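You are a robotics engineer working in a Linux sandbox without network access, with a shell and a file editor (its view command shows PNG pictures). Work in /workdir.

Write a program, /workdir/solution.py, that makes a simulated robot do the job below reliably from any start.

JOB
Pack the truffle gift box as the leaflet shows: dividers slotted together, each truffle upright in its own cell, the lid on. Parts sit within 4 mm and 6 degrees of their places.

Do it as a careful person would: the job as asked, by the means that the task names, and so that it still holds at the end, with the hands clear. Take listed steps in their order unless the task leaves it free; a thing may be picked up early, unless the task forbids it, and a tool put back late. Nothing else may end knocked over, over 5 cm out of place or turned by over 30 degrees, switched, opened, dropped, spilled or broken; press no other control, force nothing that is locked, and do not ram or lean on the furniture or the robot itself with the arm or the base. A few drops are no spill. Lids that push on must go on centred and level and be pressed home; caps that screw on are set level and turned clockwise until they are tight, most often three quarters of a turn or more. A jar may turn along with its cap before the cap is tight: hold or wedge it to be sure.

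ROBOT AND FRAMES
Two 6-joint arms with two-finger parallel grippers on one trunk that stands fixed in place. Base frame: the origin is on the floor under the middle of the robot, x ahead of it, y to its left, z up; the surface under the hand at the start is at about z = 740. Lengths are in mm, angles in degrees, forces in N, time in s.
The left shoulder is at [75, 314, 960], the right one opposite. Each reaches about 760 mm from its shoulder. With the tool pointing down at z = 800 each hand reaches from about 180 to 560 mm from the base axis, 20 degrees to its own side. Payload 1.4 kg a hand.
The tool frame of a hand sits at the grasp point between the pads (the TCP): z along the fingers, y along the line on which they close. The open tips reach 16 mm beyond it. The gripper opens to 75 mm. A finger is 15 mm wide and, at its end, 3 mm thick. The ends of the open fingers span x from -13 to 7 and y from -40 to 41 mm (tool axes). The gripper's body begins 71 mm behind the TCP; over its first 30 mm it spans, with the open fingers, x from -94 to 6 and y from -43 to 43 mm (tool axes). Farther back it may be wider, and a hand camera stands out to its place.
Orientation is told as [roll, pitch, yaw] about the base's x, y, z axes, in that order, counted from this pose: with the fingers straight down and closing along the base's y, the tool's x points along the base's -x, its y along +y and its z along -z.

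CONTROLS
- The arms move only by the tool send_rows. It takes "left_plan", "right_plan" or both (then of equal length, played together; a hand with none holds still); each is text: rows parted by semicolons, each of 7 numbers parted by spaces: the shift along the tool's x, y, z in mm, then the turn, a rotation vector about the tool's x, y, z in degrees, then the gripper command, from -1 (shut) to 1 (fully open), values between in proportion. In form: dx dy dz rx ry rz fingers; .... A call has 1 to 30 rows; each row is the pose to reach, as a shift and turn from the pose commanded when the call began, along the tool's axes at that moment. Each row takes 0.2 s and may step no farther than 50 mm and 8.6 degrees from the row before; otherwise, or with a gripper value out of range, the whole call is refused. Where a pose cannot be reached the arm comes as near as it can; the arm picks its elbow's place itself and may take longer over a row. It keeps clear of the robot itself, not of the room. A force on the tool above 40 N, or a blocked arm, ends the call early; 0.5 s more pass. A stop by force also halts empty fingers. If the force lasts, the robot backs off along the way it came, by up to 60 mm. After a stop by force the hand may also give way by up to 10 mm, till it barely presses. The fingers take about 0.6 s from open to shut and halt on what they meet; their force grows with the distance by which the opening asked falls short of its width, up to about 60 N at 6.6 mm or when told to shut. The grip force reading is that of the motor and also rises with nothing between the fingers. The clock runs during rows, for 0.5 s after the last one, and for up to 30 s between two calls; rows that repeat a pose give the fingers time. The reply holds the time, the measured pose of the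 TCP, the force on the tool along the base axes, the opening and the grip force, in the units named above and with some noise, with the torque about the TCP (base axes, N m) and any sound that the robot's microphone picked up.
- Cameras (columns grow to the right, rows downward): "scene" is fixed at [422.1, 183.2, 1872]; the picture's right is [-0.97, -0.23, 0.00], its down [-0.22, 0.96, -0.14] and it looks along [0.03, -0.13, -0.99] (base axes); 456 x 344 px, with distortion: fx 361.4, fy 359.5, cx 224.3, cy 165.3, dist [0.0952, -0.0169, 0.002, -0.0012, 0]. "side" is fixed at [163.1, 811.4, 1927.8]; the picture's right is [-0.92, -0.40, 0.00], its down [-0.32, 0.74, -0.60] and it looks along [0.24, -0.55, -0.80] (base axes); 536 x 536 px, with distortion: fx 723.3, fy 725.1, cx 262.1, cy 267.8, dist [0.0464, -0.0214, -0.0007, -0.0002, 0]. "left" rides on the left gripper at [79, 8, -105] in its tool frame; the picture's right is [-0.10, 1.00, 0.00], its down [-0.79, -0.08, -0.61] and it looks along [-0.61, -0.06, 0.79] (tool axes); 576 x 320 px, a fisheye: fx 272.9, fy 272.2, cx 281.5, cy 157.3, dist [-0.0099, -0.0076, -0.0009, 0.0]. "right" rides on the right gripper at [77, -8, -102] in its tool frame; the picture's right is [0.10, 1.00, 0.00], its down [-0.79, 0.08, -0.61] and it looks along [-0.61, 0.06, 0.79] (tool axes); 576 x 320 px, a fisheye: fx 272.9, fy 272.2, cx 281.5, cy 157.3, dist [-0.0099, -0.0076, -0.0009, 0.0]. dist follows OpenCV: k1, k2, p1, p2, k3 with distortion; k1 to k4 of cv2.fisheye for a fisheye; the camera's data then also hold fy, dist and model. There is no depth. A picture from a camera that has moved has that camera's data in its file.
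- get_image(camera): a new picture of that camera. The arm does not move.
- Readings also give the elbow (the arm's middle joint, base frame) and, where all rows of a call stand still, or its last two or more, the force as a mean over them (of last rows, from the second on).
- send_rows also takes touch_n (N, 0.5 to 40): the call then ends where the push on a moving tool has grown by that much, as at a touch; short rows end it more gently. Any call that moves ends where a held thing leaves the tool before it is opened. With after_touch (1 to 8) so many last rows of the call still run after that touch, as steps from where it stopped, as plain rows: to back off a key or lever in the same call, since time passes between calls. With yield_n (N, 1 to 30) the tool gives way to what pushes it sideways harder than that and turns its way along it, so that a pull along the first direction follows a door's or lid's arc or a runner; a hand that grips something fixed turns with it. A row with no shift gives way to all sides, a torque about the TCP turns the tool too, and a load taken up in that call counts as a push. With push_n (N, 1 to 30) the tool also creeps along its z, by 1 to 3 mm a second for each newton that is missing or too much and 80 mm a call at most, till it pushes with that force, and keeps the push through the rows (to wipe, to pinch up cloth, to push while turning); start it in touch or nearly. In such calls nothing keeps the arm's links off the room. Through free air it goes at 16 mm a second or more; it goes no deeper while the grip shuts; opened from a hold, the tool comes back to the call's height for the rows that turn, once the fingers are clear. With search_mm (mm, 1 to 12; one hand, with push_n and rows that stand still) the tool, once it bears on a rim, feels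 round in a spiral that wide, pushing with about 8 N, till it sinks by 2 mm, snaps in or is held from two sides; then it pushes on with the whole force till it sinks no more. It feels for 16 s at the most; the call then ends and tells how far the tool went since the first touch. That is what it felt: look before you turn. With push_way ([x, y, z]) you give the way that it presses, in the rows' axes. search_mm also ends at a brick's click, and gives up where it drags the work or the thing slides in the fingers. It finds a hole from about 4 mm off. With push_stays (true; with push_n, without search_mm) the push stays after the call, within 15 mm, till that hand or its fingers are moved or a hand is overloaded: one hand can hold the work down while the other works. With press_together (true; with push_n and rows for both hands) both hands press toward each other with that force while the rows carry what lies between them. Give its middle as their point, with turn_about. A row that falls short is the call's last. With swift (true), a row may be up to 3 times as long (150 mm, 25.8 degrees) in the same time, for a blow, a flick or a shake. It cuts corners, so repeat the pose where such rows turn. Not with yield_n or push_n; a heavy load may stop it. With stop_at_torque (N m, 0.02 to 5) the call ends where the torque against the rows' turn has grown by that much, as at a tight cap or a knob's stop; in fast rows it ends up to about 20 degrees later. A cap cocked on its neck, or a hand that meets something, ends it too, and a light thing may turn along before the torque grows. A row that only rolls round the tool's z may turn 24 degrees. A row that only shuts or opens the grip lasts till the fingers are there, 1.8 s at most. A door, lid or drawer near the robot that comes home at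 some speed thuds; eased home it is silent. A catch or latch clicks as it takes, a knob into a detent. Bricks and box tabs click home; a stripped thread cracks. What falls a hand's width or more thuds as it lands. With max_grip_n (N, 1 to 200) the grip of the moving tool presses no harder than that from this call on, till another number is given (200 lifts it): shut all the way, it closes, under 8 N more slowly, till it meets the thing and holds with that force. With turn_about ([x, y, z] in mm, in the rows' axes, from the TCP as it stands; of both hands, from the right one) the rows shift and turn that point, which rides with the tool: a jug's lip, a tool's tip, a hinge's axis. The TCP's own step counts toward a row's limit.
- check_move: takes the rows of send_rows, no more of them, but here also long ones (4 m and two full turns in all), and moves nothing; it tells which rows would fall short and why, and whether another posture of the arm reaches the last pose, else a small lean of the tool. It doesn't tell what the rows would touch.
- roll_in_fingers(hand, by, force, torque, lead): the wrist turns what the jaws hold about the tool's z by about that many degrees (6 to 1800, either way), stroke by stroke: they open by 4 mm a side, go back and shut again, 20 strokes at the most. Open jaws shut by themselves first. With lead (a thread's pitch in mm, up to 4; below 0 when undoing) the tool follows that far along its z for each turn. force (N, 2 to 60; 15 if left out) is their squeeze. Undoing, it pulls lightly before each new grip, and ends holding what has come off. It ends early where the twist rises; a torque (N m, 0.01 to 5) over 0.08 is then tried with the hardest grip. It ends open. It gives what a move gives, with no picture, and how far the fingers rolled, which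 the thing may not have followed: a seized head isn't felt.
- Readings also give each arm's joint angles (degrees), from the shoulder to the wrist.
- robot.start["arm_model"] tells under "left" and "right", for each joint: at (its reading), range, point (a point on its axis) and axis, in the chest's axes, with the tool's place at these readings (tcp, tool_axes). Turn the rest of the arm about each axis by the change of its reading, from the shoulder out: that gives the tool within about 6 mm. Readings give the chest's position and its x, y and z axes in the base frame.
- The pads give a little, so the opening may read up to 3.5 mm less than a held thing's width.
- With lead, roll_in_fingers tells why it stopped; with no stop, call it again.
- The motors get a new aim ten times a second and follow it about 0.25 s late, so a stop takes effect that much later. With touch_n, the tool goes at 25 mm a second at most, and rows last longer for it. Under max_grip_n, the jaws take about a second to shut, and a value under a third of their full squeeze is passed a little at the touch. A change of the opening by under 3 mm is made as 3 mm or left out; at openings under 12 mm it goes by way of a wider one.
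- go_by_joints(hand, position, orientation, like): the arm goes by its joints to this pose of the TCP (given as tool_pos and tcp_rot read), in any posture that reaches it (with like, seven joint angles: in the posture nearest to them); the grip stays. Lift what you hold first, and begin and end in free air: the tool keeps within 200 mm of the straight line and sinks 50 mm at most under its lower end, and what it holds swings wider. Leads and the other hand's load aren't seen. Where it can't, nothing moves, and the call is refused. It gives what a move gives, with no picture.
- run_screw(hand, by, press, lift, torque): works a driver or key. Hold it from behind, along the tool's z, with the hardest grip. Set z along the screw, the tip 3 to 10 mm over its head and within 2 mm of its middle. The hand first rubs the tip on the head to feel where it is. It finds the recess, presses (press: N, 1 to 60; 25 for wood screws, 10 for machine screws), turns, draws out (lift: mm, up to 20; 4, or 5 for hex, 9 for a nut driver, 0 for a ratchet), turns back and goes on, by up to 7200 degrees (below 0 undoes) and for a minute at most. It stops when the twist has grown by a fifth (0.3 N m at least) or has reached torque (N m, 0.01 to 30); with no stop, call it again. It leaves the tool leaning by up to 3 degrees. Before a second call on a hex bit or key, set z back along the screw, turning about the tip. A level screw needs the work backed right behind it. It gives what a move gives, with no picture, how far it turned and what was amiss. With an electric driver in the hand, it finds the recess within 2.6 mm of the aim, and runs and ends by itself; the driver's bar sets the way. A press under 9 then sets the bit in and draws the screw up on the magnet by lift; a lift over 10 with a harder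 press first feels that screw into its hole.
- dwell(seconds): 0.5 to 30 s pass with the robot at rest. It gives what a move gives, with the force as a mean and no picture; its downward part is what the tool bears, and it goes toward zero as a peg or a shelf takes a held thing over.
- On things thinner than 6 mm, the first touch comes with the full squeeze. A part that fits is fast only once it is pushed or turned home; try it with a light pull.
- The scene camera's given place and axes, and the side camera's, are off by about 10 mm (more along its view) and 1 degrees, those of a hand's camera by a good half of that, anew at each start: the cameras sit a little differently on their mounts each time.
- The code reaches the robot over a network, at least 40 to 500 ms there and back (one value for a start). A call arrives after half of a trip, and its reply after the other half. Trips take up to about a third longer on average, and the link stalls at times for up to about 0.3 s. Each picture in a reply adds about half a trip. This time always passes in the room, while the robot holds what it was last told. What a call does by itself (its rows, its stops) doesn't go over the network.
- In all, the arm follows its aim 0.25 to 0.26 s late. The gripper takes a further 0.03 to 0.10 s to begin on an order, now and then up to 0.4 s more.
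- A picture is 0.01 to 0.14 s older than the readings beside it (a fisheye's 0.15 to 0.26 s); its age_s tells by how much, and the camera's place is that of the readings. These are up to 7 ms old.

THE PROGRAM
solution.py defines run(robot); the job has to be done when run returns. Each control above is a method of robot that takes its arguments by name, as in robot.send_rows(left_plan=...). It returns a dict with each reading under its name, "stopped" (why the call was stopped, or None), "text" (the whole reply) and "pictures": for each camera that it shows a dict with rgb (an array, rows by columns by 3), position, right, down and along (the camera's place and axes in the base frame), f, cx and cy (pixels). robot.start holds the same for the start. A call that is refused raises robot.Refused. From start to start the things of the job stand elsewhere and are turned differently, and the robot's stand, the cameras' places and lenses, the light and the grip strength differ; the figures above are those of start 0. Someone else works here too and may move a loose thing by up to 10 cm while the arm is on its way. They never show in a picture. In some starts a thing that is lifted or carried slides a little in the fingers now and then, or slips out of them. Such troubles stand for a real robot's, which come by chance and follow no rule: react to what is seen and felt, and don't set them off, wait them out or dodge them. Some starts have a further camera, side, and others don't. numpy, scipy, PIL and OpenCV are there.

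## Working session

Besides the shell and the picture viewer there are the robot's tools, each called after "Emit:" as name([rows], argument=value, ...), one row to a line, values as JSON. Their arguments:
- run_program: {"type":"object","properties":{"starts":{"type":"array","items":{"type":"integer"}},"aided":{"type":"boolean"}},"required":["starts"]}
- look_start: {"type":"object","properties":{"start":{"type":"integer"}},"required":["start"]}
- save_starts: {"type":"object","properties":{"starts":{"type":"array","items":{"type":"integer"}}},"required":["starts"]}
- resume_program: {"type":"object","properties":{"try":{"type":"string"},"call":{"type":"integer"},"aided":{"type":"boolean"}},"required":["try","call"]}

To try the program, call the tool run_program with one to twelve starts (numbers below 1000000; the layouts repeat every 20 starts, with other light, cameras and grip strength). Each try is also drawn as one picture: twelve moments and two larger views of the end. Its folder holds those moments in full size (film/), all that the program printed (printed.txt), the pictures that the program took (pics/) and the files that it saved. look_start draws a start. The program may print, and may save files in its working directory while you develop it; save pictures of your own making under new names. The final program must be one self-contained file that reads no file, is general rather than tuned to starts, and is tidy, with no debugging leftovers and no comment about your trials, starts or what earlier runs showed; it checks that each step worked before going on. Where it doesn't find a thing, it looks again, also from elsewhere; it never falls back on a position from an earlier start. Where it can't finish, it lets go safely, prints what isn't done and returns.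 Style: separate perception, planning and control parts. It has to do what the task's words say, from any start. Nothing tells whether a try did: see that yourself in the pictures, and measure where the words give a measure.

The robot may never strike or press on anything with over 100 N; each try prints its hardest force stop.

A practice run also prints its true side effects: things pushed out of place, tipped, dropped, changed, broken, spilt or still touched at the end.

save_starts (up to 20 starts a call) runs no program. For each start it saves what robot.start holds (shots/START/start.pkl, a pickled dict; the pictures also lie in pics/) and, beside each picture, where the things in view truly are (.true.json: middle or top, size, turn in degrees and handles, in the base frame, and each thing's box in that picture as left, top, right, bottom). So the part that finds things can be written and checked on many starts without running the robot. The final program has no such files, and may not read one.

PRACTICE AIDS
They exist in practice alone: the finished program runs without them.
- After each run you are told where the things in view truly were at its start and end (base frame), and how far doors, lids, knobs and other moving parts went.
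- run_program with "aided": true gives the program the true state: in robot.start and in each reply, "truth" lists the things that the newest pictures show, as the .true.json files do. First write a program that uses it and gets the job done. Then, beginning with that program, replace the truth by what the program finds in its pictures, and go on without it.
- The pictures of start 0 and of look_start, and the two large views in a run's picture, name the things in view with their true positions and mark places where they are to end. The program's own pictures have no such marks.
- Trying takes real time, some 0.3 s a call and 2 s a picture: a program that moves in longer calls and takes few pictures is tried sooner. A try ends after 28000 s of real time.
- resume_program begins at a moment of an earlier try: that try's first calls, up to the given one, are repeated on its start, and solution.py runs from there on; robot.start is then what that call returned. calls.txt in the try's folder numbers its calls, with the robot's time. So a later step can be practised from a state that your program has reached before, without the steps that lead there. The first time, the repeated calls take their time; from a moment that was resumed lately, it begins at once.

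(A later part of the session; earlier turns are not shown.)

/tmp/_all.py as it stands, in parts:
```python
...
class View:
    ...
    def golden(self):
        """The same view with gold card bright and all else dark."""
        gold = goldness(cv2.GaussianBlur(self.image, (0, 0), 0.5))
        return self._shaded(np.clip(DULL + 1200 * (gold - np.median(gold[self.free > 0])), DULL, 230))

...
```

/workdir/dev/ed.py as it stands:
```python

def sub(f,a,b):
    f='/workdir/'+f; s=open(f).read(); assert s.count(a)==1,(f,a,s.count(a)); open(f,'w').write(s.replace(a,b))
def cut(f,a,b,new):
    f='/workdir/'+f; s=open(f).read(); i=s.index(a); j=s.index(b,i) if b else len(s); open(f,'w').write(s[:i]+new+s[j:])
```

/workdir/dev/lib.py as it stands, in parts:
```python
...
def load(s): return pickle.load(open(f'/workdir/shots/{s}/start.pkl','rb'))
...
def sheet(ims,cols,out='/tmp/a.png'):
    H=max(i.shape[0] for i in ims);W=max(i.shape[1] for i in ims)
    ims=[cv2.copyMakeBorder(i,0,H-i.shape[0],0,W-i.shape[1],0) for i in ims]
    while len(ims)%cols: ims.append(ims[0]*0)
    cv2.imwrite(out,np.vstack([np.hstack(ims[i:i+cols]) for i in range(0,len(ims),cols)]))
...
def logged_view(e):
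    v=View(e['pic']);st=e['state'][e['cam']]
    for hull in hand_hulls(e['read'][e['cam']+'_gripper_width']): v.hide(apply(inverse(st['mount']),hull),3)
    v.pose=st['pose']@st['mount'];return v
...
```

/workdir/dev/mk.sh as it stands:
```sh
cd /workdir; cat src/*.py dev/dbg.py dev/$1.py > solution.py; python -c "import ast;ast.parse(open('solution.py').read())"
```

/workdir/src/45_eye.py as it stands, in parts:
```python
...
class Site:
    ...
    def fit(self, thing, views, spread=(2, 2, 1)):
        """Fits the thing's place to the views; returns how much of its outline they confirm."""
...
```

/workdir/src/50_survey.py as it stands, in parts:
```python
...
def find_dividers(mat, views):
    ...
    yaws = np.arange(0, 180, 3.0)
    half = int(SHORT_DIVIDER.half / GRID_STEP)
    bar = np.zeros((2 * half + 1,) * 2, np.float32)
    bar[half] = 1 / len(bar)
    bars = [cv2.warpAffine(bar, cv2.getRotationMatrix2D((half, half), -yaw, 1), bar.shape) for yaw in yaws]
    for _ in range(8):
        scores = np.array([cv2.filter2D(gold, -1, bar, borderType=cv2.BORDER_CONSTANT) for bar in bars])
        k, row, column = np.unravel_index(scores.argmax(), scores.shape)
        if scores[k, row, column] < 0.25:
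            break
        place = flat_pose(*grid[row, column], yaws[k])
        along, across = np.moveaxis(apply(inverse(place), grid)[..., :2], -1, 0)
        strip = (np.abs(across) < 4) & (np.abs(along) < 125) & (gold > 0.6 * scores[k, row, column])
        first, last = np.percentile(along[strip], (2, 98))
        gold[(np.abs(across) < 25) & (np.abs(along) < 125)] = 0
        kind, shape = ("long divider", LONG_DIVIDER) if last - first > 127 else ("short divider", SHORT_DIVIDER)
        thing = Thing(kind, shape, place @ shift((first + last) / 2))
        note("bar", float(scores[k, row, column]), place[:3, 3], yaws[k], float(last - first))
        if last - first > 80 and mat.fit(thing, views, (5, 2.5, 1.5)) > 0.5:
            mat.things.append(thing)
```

```bash
cd /workdir; for r in 017_start8 017_start13; do grep -E "bar|fit long|fit short" runs/$r/notes.txt | cut -c1-130 | head -n 22; done; cat > dev/t16.py <<'E'
exec(open('dev/lib.py').read())
def survey_views(run,hand):
    log=pickle.load(open(f'runs/{run}/log.pkl','rb'));views=[]
    for e in log:
        l=e.get('look')
        if l and l['shape']=='MAT' and not l['things'] and e['cam']==hand and l['result'] is not None:
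            v=logged_view(e);v.pose=l['result'];views.append(v)
            if len(views)==3: break
    return views
if __name__=='__main__':
  ims=[]
  for r in('017_start8','017_start13'):
    for v in survey_views(r,'left'):
        ims.append(cv2.resize(v.golden.image.astype(np.uint8)[::-1,::-1][60:260,130:450],None,fx=1.6,fy=1.6))
  sheet(ims,3)
E
python dev/t16.py
```

```text
  45   97 bar 0.70 [-64.8   0.4   8. ] 90.00 112.95
  45   97 fit short divider 0.71 [ 0.78 -0.27 -0.41]
  45   97 bar 0.64 [-99.8   0.4   8. ] 90.00 113.40
  45   97 fit short divider 0.87 [ 0.35 -0.6   0.03]
  45   97 bar 0.57 [-134.8    0.4    8. ] 90.00 115.00
  45   97 fit short divider 0.90 [-0.2  -0.59  0.05]
  52  114 bar 0.80 [ 75.2 -19.6   8. ] 90.00 152.50
  52  114 fit long divider 0.63 [ 0.06 -2.05 -0.5 ]
  52  114 bar 0.71 [115.2  -4.6   8. ] 90.00 152.50
  52  114 fit long divider 0.49 [ 2.18  0.44 -2.28]
  54  123 fit long divider 0.70 [ 0.85 -2.1   0.21]
  56  126 fit long divider 0.81 [-0.79 -0.11  0.  ]
  62  143 fit long divider 0.77 [ 4.   -1.17 -0.57]
  64  146 fit long divider 0.98 [-2.17  0.02  0.17]
  90  213 bar 0.72 [115.2 -19.6   8. ] 90.00 152.50
  90  213 fit long divider 0.46 [ 0.07 -2.55 -0.95]
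  97  229 bar 0.71 [-64.8   0.4   8. ] 90.00 112.50
  97  229 fit short divider 0.71 [ 0.4  -0.68 -0.04]
  97  229 bar 0.63 [-99.8   0.4   8. ] 90.00 113.50
  97  229 fit short divider 0.85 [ 0.05 -0.65 -0.2 ]
  97  229 bar 0.57 [-134.8    0.4    8. ] 90.00 115.10
  97  230 fit short divider 0.85 [-0.39 -0.83 -0.  ]
  45   93 bar 0.71 [-64.8   0.4   8. ] 90.00 112.50
  45   94 fit short divider 0.67 [ 1.2  -0.14 -0.43]
  45   94 bar 0.61 [-99.8   0.4   8. ] 90.00 112.50
  45   94 fit short divider 0.84 [ 1.11 -0.67 -0.09]
  45   94 bar 0.61 [-134.8    0.4    8. ] 90.00 112.50
  45   94 fit short divider 0.89 [ 1.08 -0.66 -0.01]
  52  111 bar 0.78 [ 75.2 -19.6   8. ] 90.00 152.50
  52  111 fit long divider 0.56 [ 1.98 -1.92 -0.99]
  52  111 bar 0.68 [112.7 -19.6   8. ] 90.00 151.35
  52  111 fit long divider 0.48 [3.77 3.4  1.29]
  54  119 fit long divider 0.53 [ 0.01 -0.56  0.22]
  56  123 fit long divider 0.84 [-3.06 -2.65  0.92]
  62  138 fit long divider 1.00 [ 5.71 -0.77 -0.81]
  64  142 fit long divider 0.92 [0.36 0.12 0.44]
  90  206 bar 0.73 [115.2 -19.6   8. ] 90.00 150.00
  90  207 fit long divider 0.43 [-0.13 -3.    0.09]
  97  222 bar 0.70 [-64.8   0.4   8. ] 90.00 112.50
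  97  222 fit short divider 0.69 [ 0.82 -0.47 -0.34]
  97  222 bar 0.61 [-99.8   0.4   8. ] 90.00 112.50
  97  223 fit short divider 0.83 [ 0.53 -0.89 -0.23]
  97  223 bar 0.59 [-134.8    0.4    8. ] 90.00 112.50
  97  223 fit short divider 0.88 [ 0.6  -0.73  0.24]
```

View /tmp/a.png

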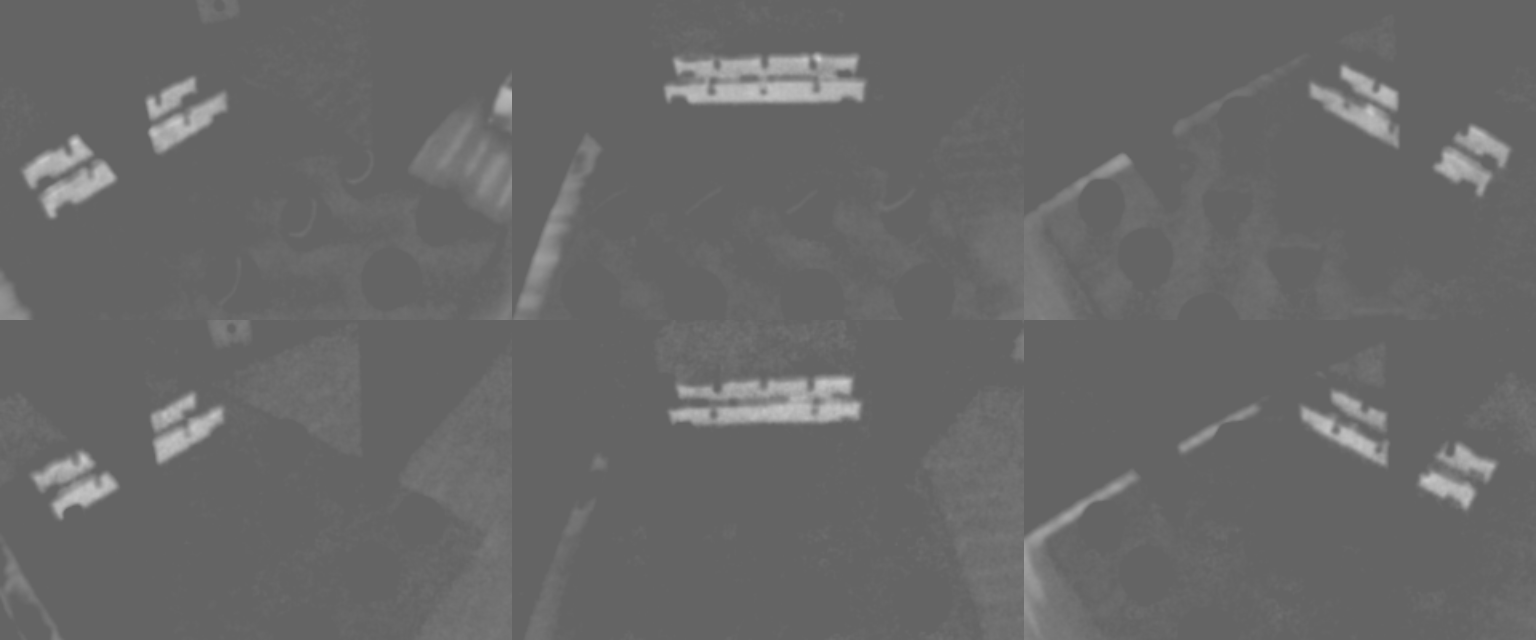

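```bash
cd /workdir; python - <<'E'
exec(open('dev/ed.py').read())
f='src/50_survey.py'
sub(f,"if scores[k, row, column] < 0.25:","if scores[k, row, column] < 0.33:")
sub(f,"""        if last - first > 80 and mat.fit(thing, views, (5, 2.5, 1.5)) > 0.5:
""","""        if last - first > 90 and mat.fit(thing, views, (5, 1.5, 1)) > 0.25:
""")
E
sh dev/mk.sh e8
```

```text
(no output)
```

Emit:
run_program(starts=[8,13], aided=true)

```text
start 8: the program ran to its end; ended at 410 s after 250 calls; force stops 0; side effects: short divider is still touched; picture: runs/018_start8/film.png
truly, at the start (base frame, mm): gift box middle [546.0, 52.0, 759.0], turned -80.0 degrees; long divider middle [653.0, 345.0, 759.0], turned -92.0 degrees; long divider middle [693.0, 344.0, 759.0], turned -92.0 degrees; short divider middle [448.0, -275.0, 759.0], turned -90.0 degrees; short divider middle [483.0, -275.0, 759.0], turned -90.0 degrees; short divider middle [518.0, -275.0, 759.0], turned -90.0 degrees; carob truffle middle [466.0, 438.0, 763.0], turned -92.0 degrees; carob truffle middle [464.0, 380.0, 763.0], turned -92.0 degrees; carob truffle middle [462.0, 322.0, 763.0], turned -92.0 degrees; carob truffle middle [461.0, 264.0, 763.0], turned -92.0 degrees; coconut truffle middle [526.0, 436.0, 763.0], turned -92.0 degrees; coconut truffle middle [524.0, 378.0, 763.0], turned -92.0 degrees; coconut truffle middle [522.0, 320.0, 763.0], turned -92.0 degrees; coconut truffle middle [521.0, 262.0, 763.0], turned -92.0 degrees; raspberry truffle middle [586.0, 434.0, 763.0], turned -92.0 degrees; raspberry truffle middle [584.0, 376.0, 763.0], turned -92.0 degrees
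truly, at the end (base frame, mm): gift box middle [280.0, 36.0, 759.0], turned -136.0 degrees; long divider middle [266.0, 52.0, 756.0], turned -136.0 degrees; long divider middle [296.0, 21.0, 756.0], turned -136.0 degrees; short divider middle [281.0, 36.0, 756.0], turned 133.0 degrees; short divider middle [311.0, 66.0, 756.0], turned 133.0 degrees; short divider middle [252.0, 10.0, 815.0], turned 137.0 degrees; carob truffle middle [369.0, 441.0, 763.0], turned -96.0 degrees; carob truffle middle [363.0, 383.0, 763.0], turned -96.0 degrees; carob truffle middle [357.0, 325.0, 763.0], turned -96.0 degrees; carob truffle middle [351.0, 267.0, 763.0], turned -96.0 degrees; coconut truffle middle [428.0, 435.0, 763.0], turned -96.0 degrees; coconut truffle middle [422.0, 377.0, 763.0], turned -96.0 degrees; coconut truffle middle [416.0, 319.0, 763.0], turned -96.0 degrees; coconut truffle middle [410.0, 261.0, 763.0], turned -96.0 degrees; raspberry truffle middle [488.0, 428.0, 763.0], turned -96.0 degrees; raspberry truffle middle [482.0, 371.0, 763.0], turned -96.0 degrees
TROUBLE the short divider doesn't go home

start 13: the program ran to its end; ended at 92 s after 54 calls; force stops 0; side effects: none; picture: runs/018_start13/film.png
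truly, at the start (base frame, mm): gift box middle [558.0, 17.0, 759.0], turned -55.0 degrees; long divider middle [658.0, 350.0, 759.0], turned -90.0 degrees; long divider middle [698.0, 350.0, 759.0], turned -90.0 degrees; short divider middle [448.0, -275.0, 759.0], turned -90.0 degrees; short divider middle [483.0, -275.0, 759.0], turned -90.0 degrees; short divider middle [518.0, -275.0, 759.0], turned -90.0 degrees; carob truffle middle [468.0, 437.0, 763.0], turned -90.0 degrees; carob truffle middle [468.0, 379.0, 763.0], turned -90.0 degrees; carob truffle middle [468.0, 321.0, 763.0], turned -90.0 degrees; carob truffle middle [468.0, 263.0, 763.0], turned -90.0 degrees; coconut truffle middle [528.0, 437.0, 763.0], turned -90.0 degrees; coconut truffle middle [528.0, 379.0, 763.0], turned -90.0 degrees; coconut truffle middle [528.0, 321.0, 763.0], turned -90.0 degrees; coconut truffle middle [528.0, 263.0, 763.0], turned -90.0 degrees; raspberry truffle middle [588.0, 437.0, 763.0], turned -90.0 degrees; raspberry truffle middle [588.0, 379.0, 763.0], turned -90.0 degrees
truly, at the end (base frame, mm): gift box middle [406.0, 17.0, 759.0], turned -88.0 degrees; long divider middle [658.0, 350.0, 759.0], turned -90.0 degrees; long divider middle [698.0, 350.0, 759.0], turned -90.0 degrees; short divider middle [448.0, -275.0, 759.0], turned -90.0 degrees; short divider middle [483.0, -275.0, 759.0], turned -90.0 degrees; short divider middle [518.0, -275.0, 759.0], turned -90.0 degrees; carob truffle middle [468.0, 437.0, 763.0], turned -90.0 degrees; carob truffle middle [468.0, 379.0, 763.0], turned -90.0 degrees; carob truffle middle [468.0, 321.0, 763.0], turned -90.0 degrees; carob truffle middle [468.0, 263.0, 763.0], turned -90.0 degrees; coconut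 truffle middle [528.0, 437.0, 763.0], turned -90.0 degrees; coconut truffle middle [528.0, 379.0, 763.0], turned -90.0 degrees; coconut truffle middle [528.0, 321.0, 763.0], turned -90.0 degrees; coconut truffle middle [528.0, 263.0, 763.0], turned -90.0 degrees; raspberry truffle middle [588.0, 437.0, 763.0], turned -90.0 degrees; raspberry truffle middle [588.0, 379.0, 763.0], turned -90.0 degrees
TROUBLE lost sight of the long divider
```

```bash
cd /workdir; ls; wc -l src/*.py dev/*.py; ls runs | tail -8
```

```text
dev
pics
runs
shots
solution.py
src
start0
   110 src/10_geom.py
    38 src/20_kin.py
   225 src/25_shapes.py
   172 src/30_view.py
   112 src/35_fit.py
    49 src/40_find.py
   156 src/45_eye.py
    92 src/50_survey.py
    74 src/55_plan.py
   119 src/60_arm.py
   240 src/70_job.py
    58 dev/base.py
    19 dev/cam.py
    11 dev/crop.py
    95 dev/dbg.py
    13 dev/e1.py
    52 dev/e2.py
    25 dev/e3.py
    30 dev/e4.py
    10 dev/e5.py
    11 dev/e6.py
    23 dev/e7.py
    11 dev/e8.py
     5 dev/ed.py
    24 dev/fing.py
    36 dev/fing2.py
    22 dev/g1.py
    12 dev/g10.py
    24 dev/g2.py
     6 dev/g3.py
    29 dev/g4.py
    33 dev/g5.py
    21 dev/g6.py
    45 dev/g7.py
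    20 dev/g8.py
     5 dev/g9.py
    22 dev/kin0.py
    59 dev/lib.py
    13 dev/mont.py
    12 dev/old3.py
    14 dev/plot.py
    45 dev/shapes0.py
    16 dev/t1.py
     9 dev/t10.py
    24 dev/t11.py
    21 dev/t12.py
    42 dev/t13.py
    13 dev/t14.py
    13 dev/t15.py
    15 dev/t16.py
    18 dev/t2.py
    17 dev/t3.py
    34 dev/t4.py
     9 dev/t5.py
    21 dev/t6.py
    11 dev/t7.py
    18 dev/t8.py
    22 dev/t9.py
    10 dev/truth.py
  2505 total
013_start8
014_start13
015_start13
016_start13
017_start13
017_start8
018_start13
018_start8
```

```bash
cd /workdir; cat src/10_geom.py src/20_kin.py src/25_shapes.py
```

```text
import copy
from functools import cached_property

import cv2
import numpy as np
from scipy.optimize import least_squares
from scipy.spatial.transform import Rotation


# ======================================================================
# Geometry: poses are 4 x 4 matrices, lengths mm, angles degrees
# ======================================================================

FINGERS_DOWN = np.diag([-1.0, 1.0, -1.0])
JOINT_AXES = np.eye(3)[[2, 1, 1, 1, 0, 2]]


def rot(vector):
    vector = np.radians(vector)
    return Rotation.from_rotvec(vector.reshape(-1, 3)).as_matrix().reshape(vector.shape + (3,))


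def rot_vector(R):
    return np.degrees(Rotation.from_matrix(R).as_rotvec())


def pose(position=(0, 0, 0), R=np.eye(3)):
    T = np.zeros(np.broadcast_shapes(np.shape(position)[:-1], np.shape(R)[:-2]) + (4, 4))
    T[..., :3, :3] = R
    T[..., :3, 3] = position
    T[..., 3, 3] = 1
    return T


def shift(x=0.0, y=0.0, z=0.0):
    return pose((x, y, z))


def turn(x=0.0, y=0.0, z=0.0):
    return pose(R=rot([x, y, z]))


def twist(x):
    """The pose (or poses) for a shift and a rotation vector, six numbers in all."""
    return pose(x[..., :3], rot(x[..., 3:6]))


def planar(x):
    """The level pose (or poses) for two shifts and a turn."""
    return twist(x[..., :3] @ np.eye(6)[[0, 1, 5]])


def untwist(T):
    return np.concatenate([T[:3, 3], rot_vector(T[:3, :3])])


def inverse(T):
    back = np.swapaxes(T[..., :3, :3], -1, -2)
    return pose(-(back @ T[..., :3, 3:])[..., 0], back)


def apply(T, points):
    points = np.asarray(points, float)
    return rotate(T, points) + (T[..., None, :3, 3] if points.ndim > 1 else T[..., :3, 3])


def difference(a, b):
    """The shift and the rotation vector that lead from pose b to pose a, along their parent's axes."""
    return np.concatenate([a[:3, 3] - b[:3, 3], rot_vector(a[:3, :3] @ b[:3, :3].T)])


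def displaced(T, change):
    return pose(T[:3, 3] + change[..., :3], rot(change[..., 3:]) @ T[:3, :3])


def rotate(T, vectors):
    return vectors @ np.swapaxes(T[..., :3, :3], -1, -2)


def unit(v):
    return v / np.maximum(np.linalg.norm(v, axis=-1, keepdims=True), 1e-9)


def wrap(angle, period=360.0):
    return (angle + period / 2) % period - period / 2


def heading(T):
    """The direction of the pose's x axis on the table."""
    return np.degrees(np.arctan2(T[1, 0], T[0, 0]))


def tilt(T):
    """The angle between the pose's z axis and the vertical."""
    return np.degrees(np.arccos(np.clip(T[2, 2], -1, 1)))


def flat_pose(x, y, z, yaw):
    return pose((x, y, z), rot([0, 0, yaw]))


def tool_pose(position, yaw=0.0, pitch=0.0, roll=0.0):
    """A tool pose whose camera looks along yaw.

    Pitch leans the fingertips away from the camera, roll to its left.
    """
    R = rot([0, 0, yaw]) @ rot([0, -pitch, 0]) @ rot([roll, 0, 0])
    return pose(position, R @ FINGERS_DOWN)




class Kinematics:
    """The arm's chain: swing, shoulder, elbow, wrist pitch, wrist roll, tool spin."""

    UPPER, FORE, WRIST = 264.0, 252.24, 74.0
    TOOL = pose((-44.0, 0.0, -166.3), FINGERS_DOWN)
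    LOW = np.array([-140.0, -80.0, 12.0, -250.0, -85.0, -115.0])
    HIGH = np.array([140.0, 115.0, 158.0, -80.0, 85.0, 115.0])

    def __init__(self, side):
        self.root = np.array([60.0, 300.0 * side, 960.0])

    def frames(self, q):
        """The pose of each link at its joint, then that of the tool."""
        offsets = (self.root, (20, 0, 0), (0, 0, self.UPPER), (0, 0, self.FORE), (0, 0, -self.WRIST), (0, 0, 0))
        frames, T = [], np.eye(4)
        for k, (offset, axis) in enumerate(zip(offsets, JOINT_AXES)):
            T = T @ pose(offset, rot(q[..., k, None] * axis))
            frames.append(T)
        return frames + [T @ self.TOOL]

    def forward(self, q):
        return self.frames(q)[-1]

    def solve(self, T):
        """The joint angles for a tool pose, and how many mm the arm has to spare."""
        wrist = T @ inverse(self.TOOL)
        x, y, z = wrist[:3, 3] - self.root
        swing = np.degrees(np.arctan2(y, x))
        pitch, roll, spin = Rotation.from_matrix(rot([0, 0, -swing]) @ wrist[:3, :3]).as_euler("YXZ", degrees=True)
        out = np.hypot(x, y) - 20 + self.WRIST * np.sin(np.radians(pitch))
        up = z + self.WRIST * np.cos(np.radians(pitch))
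        span = np.hypot(out, up)
        bend = np.arccos(np.clip((span ** 2 - self.UPPER ** 2 - self.FORE ** 2) / (2 * self.UPPER * self.FORE), -1, 1))
        shoulder = np.arctan2(out, up) - np.arctan2(self.FORE * np.sin(bend), self.UPPER + self.FORE * np.cos(bend))
        shoulder, bend = np.degrees([shoulder, bend])
        return np.array([swing, shoulder, bend, pitch - shoulder - bend, roll, spin]), self.UPPER + self.FORE - span


# ======================================================================
# The things of the job, each in its own frame: origin under its middle, x along it
# ======================================================================

TABLE_Z = 740.0
MAT_SIZE = np.array([154.8, 124.6, 8.0])       # half length, half width, height
BOX_SIZE = np.array([88.5, 67.5, 39.0])
BOX_WALL = 5.0
RIB_TOP = 27.0
CELL = 42.0
LID_SIZE = np.array([93.4, 72.7, 13.5])
LID_SKIRT = 9.0
KNOB_RADIUS, KNOB_FOOT, KNOB_TOP = 11.8, 22.0, 36.0
CARD_HEIGHT, CARD_THICKNESS = 22.0, 2.0
GOLD_BLOOM = 0.6                               # how much thicker a card looks in pictures
TRUFFLE_RADIUS, TRUFFLE_MIDDLE = 14.8, 15.2
FINGERTIP = 16.0


class Edges:
    """Sample points on edges, with each edge's direction and the way to its brighter side, if known."""

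    def __init__(self, points=(), tangents=(), brighter=(0, 0, 0)):
        self.points = np.reshape(np.asarray(points, float), (-1, 3))
        self.tangents = np.reshape(np.asarray(tangents, float), (-1, 3))
        self.brighter = np.zeros_like(self.points) + brighter

    @staticmethod
    def line(corners, spacing=3.0, brighter=(0, 0, 0)):
        edges = Edges()
        corners = np.asarray(corners, float)
        for a, b in zip(corners[:-1], corners[1:]):
            count = max(1, int(round(np.linalg.norm(b - a) / spacing)))
            shares = (np.arange(count)[:, None] + 0.5) / count
            edges += Edges(a + shares * (b - a), np.tile(unit(b - a), (count, 1)), brighter)
        return edges

    @staticmethod
    def rectangle(x, y, z, inside=0, spacing=3.0):
        """A level rectangle; inside is 1 where it is brighter within, -1 where darker."""
        edges = Edges.line([(-x, -y, z), (x, -y, z), (x, y, z), (-x, y, z), (-x, -y, z)], spacing)
        return Edges(edges.points, edges.tangents, inside * np.cross([0, 0, 1], edges.tangents))

    def __add__(self, other):
        return Edges(np.vstack([self.points, other.points]), np.vstack([self.tangents, other.tangents]),
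                     np.vstack([self.brighter, other.brighter]))

    def __getitem__(self, chosen):
        return Edges(self.points[chosen], self.tangents[chosen], self.brighter[chosen])

    def __len__(self):
        return len(self.points)

    def moved(self, T):
        return Edges(apply(T, self.points), rotate(T, self.tangents), rotate(T, self.brighter))

    def facing(self, eye):
        """The same edges, directed so that their normals in a picture point to the brighter side."""
        side = (np.cross(self.points - eye, self.tangents) * self.brighter).sum(1)
        return Edges(self.points, np.where(side[:, None] < 0, -self.tangents, self.tangents), self.brighter)

    @property
    def signed(self):
        return self.brighter.any(1)


class Shape:
    """A thing's edges, and the blocks that make up its body."""

    def __init__(self, edges, blocks):
        self.edges, self.blocks = edges, blocks

    def outline(self, eye):
        return self.edges

    def hides(self, points, eye):
        hidden = np.zeros(len(points), bool)
        ray = np.where(np.abs(points - eye) < 1e-9, 1e-9, points - eye)
        for low, high in self.blocks:
            a, b = (np.add(low, 0.15) - eye) / ray, (np.add(high, -0.15) - eye) / ray
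            enters, leaves = np.minimum(a, b).max(1), np.maximum(a, b).min(1)
            hidden |= (enters < leaves) & (enters < 1) & (leaves > 0)
        return hidden


def block(x, y, foot, top):
    return (-x, -y, foot), (x, y, top)


def uprights(x, y, foot, top, spacing=3.0):
    return sum((Edges.line([(s * x, t * y, foot), (s * x, t * y, top)], spacing) for s in (1, -1) for t in (1, -1)), Edges())


class Mat(Shape):
    def __init__(self):
        x, y, z = MAT_SIZE
        super().__init__(Edges.rectangle(x, y, z - 0.6, 1, 6), [])

    def outline(self, eye):
        outward = np.cross(self.edges.tangents, [0, 0, 1])
        near = ((eye - self.edges.points) * outward).sum(1) > 0
        return self.edges[~near] + self.edges[near].moved(shift(z=1.5 - MAT_SIZE[2]))


class Box(Shape):
    def __init__(self):
        x, y, z = BOX_SIZE
        u, v = x - BOX_WALL, y - BOX_WALL
        edges = (Edges.rectangle(x, y, z) + Edges.rectangle(u, v, z, -1) + Edges.rectangle(u, v, BOX_WALL, 0, 5)
                 + Edges.rectangle(x, y, 0, 1, 4) + uprights(x, y, 0, z) + uprights(u, v, BOX_WALL, z))
        for end in (u - 3, 3 - u):
            for middle in (CELL / 2, -CELL / 2):
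                for side in (1, -1):
                    edges += Edges.line([(end, middle + 1.6 * side, h) for h in (BOX_WALL + 2, RIB_TOP - 3)], 3, (0, side, 0))
        super().__init__(edges, [((-x, -y, 0), (x, -v, z)), ((-x, v, 0), (x, y, z)), ((-x, -y, 0), (-u, y, z)),
                                 ((u, -y, 0), (x, y, z)), block(x, y, 0, BOX_WALL)])


class Divider(Shape):
    def __init__(self, length, slots, slots_up):
        self.half = length / 2
        y, top = CARD_THICKNESS / 2, CARD_HEIGHT
        whole = [(-self.half, self.half)]
        stops = np.sort([*whole[0]] + [slot + side for slot in slots for side in (-2.5, 2.5)]).reshape(-1, 2)
        self.tops = sum((Edges.line([(a, 0, top), (b, 0, top)]) for a, b in (stops if slots_up else whole)), Edges())
        self.feet = sum((Edges.line([(a, 0, 0), (b, 0, 0)]) for a, b in (whole if slots_up else stops)), Edges())
        super().__init__(Edges(), [block(self.half, y, 0, top)])

    def outline(self, eye):
        edges = Edges()
        for side in np.array([0.5, -0.5]) * (CARD_THICKNESS + GOLD_BLOOM):
            shows = eye[1] / side > 1
            line = self.feet if shows else self.tops
            edges += Edges(line.points + (0, side, 0), line.tangents, (0, -side, 0))
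            for end in (self.half, -self.half):
                if shows != (eye[0] / end > 1) and abs(eye[1]) > 0.15 * eye[2]:
                    edges += Edges.line([(end, side, 1), (end, side, CARD_HEIGHT - 1)], 2.5, (-end, 0, 0))
        for end in (self.half, -self.half) if abs(eye[1]) < 0.2 * eye[2] else ():
            z = 0 if eye[0] / end > 1 else CARD_HEIGHT
            edges += Edges.line([(end, -0.3, z), (end, 0.3, z)], 0.12, (-end, 0, 0))
        return edges


class Lid(Shape):
    def __init__(self):
        x, y, z = LID_SIZE
        frame, bar = 15.4, 10.0
        pane = (x - frame - bar) / 2
        edges = Edges.rectangle(x, y, z, 1) + Edges.rectangle(x, y, 0, 0, 5) + uprights(x, y, 0, z)
        for side in (1, -1):
            edges += Edges.rectangle(pane, y - frame, z).moved(shift(side * (bar + pane)))
        super().__init__(edges, [block(x, y, 0, z), block(9, 9, z, KNOB_TOP - 1)])

    def outline(self, eye):
        across = unit(np.cross(eye, [0, 0, 1])) * KNOB_RADIUS
        return sum((Edges.line([side * across + (0, 0, z) for z in (KNOB_FOOT, KNOB_TOP - 3)], 2) for side in (1, -1)), self.edges)


class Truffle(Shape):
    CENTRE = np.array([0, 0, TRUFFLE_MIDDLE])

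    def __init__(self):
        super().__init__(Edges(), [])

    @staticmethod
    def rims(centres, eye, count):
        """Points and tangents round the outlines of balls, lowest point first."""
        ray = centres[..., None, :] - eye
        share = TRUFFLE_RADIUS / np.linalg.norm(ray, axis=-1, keepdims=True)
        across = unit(np.cross(ray, [0.01, 0.02, 1]))
        down = np.cross(unit(ray), across)
        angles = np.linspace(0, 2 * np.pi, count, endpoint=False)[:, None]
        outward = np.cos(angles) * down + np.sin(angles) * across
        points = centres[..., None, :] - ray * share ** 2 + outward * TRUFFLE_RADIUS * np.sqrt(1 - share ** 2)
        return points, np.cross(unit(ray), outward)

    def outline(self, eye):
        rim = Edges(*self.rims(self.CENTRE, eye, 44))
        return rim[rim.points[:, 2] > TRUFFLE_MIDDLE - 1]

    def hides(self, points, eye):
        ray = points - eye
        along = np.clip(((self.CENTRE - eye) * ray).sum(1) / (ray * ray).sum(1), 0, 1)
        return np.linalg.norm(eye + along[:, None] * ray - self.CENTRE, axis=1) < TRUFFLE_RADIUS - 0.2


MAT, BOX, LID, TRUFFLE = Mat(), Box(), Lid(), Truffle()
LONG_DIVIDER = Divider(166.0, (-CELL, 0.0, CELL), slots_up=True)
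SHORT_DIVIDER = Divider(122.0, (-CELL / 2, CELL / 2), slots_up=False)


def visible_edges(parts, eye, others=()):
    """The edges of the parts, (shape, pose) each, that neither they nor the others hide from the eye.

    Edges that point at the eye don't show, nor does gold card against gold card.
    """
    edges = sum((shape.outline(apply(inverse(T), eye)).moved(T) for shape, T in parts), Edges())
    edges = edges[np.abs((unit(edges.points - eye) * edges.tangents).sum(1)) < 0.95]
    for shape, T in list(parts) + list(others):
        back = inverse(T)
        edges = edges[~shape.hides(apply(back, edges.points), apply(back, eye))]
        if isinstance(shape, Divider) and isinstance(parts[0][0], Divider):
            backdrop = eye + 2 * (edges.points - 2 * unit(edges.brighter) - eye)
            edges = edges[~shape.hides(apply(back, backdrop), apply(back, eye))]
    return edges.facing(eye)


def finger_edges(opening):
    """The fingers' outline as their camera sees it, in the tool frame."""
    lines = [[(6, 2.3, 16), (6, 0.7, 16)], [(6, 3.2, 14.5), (6.3, 7.2, -9.7)], [(6.4, 8, -12.6), (6.7, 17.7, -37)]]
    if opening > 30:
        lines.append([(-10, 0.15, 12.5), (-43, 1.75, -26.8)])
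    return sum((Edges.line([(x, side * (y + opening / 2), z) for x, y, z in line], 1.6)
                for line in lines for side in (1, -1)), Edges())


def hand_hulls(opening):
    """Convex pieces that cover the gripper, in the tool frame."""
    knuckle = [(6.4, 0, -11), (6.4, 7.5, -11), (-30, 1, -11), (-30, 7.5, -11)]
    pieces = [knuckle + [(6, 0, 16), (6, 3, 16), (-7, 0, 16), (-7, 3, 16)],
              knuckle + [(7, 0, -70), (7, 27, -58), (7, 27, -72), (-80, 3, -70), (-80, 25, -72), (-54, 2, -40)]]
    hulls = [[(x, side * (y + opening / 2), z) for x, y, z in piece] for piece in pieces for side in (1, -1)]
    return hulls + [[(x, y, z) for x in (8, -40, -94) for y in (-46, -15, 15, 46) for z in (-66, -100)]]
```

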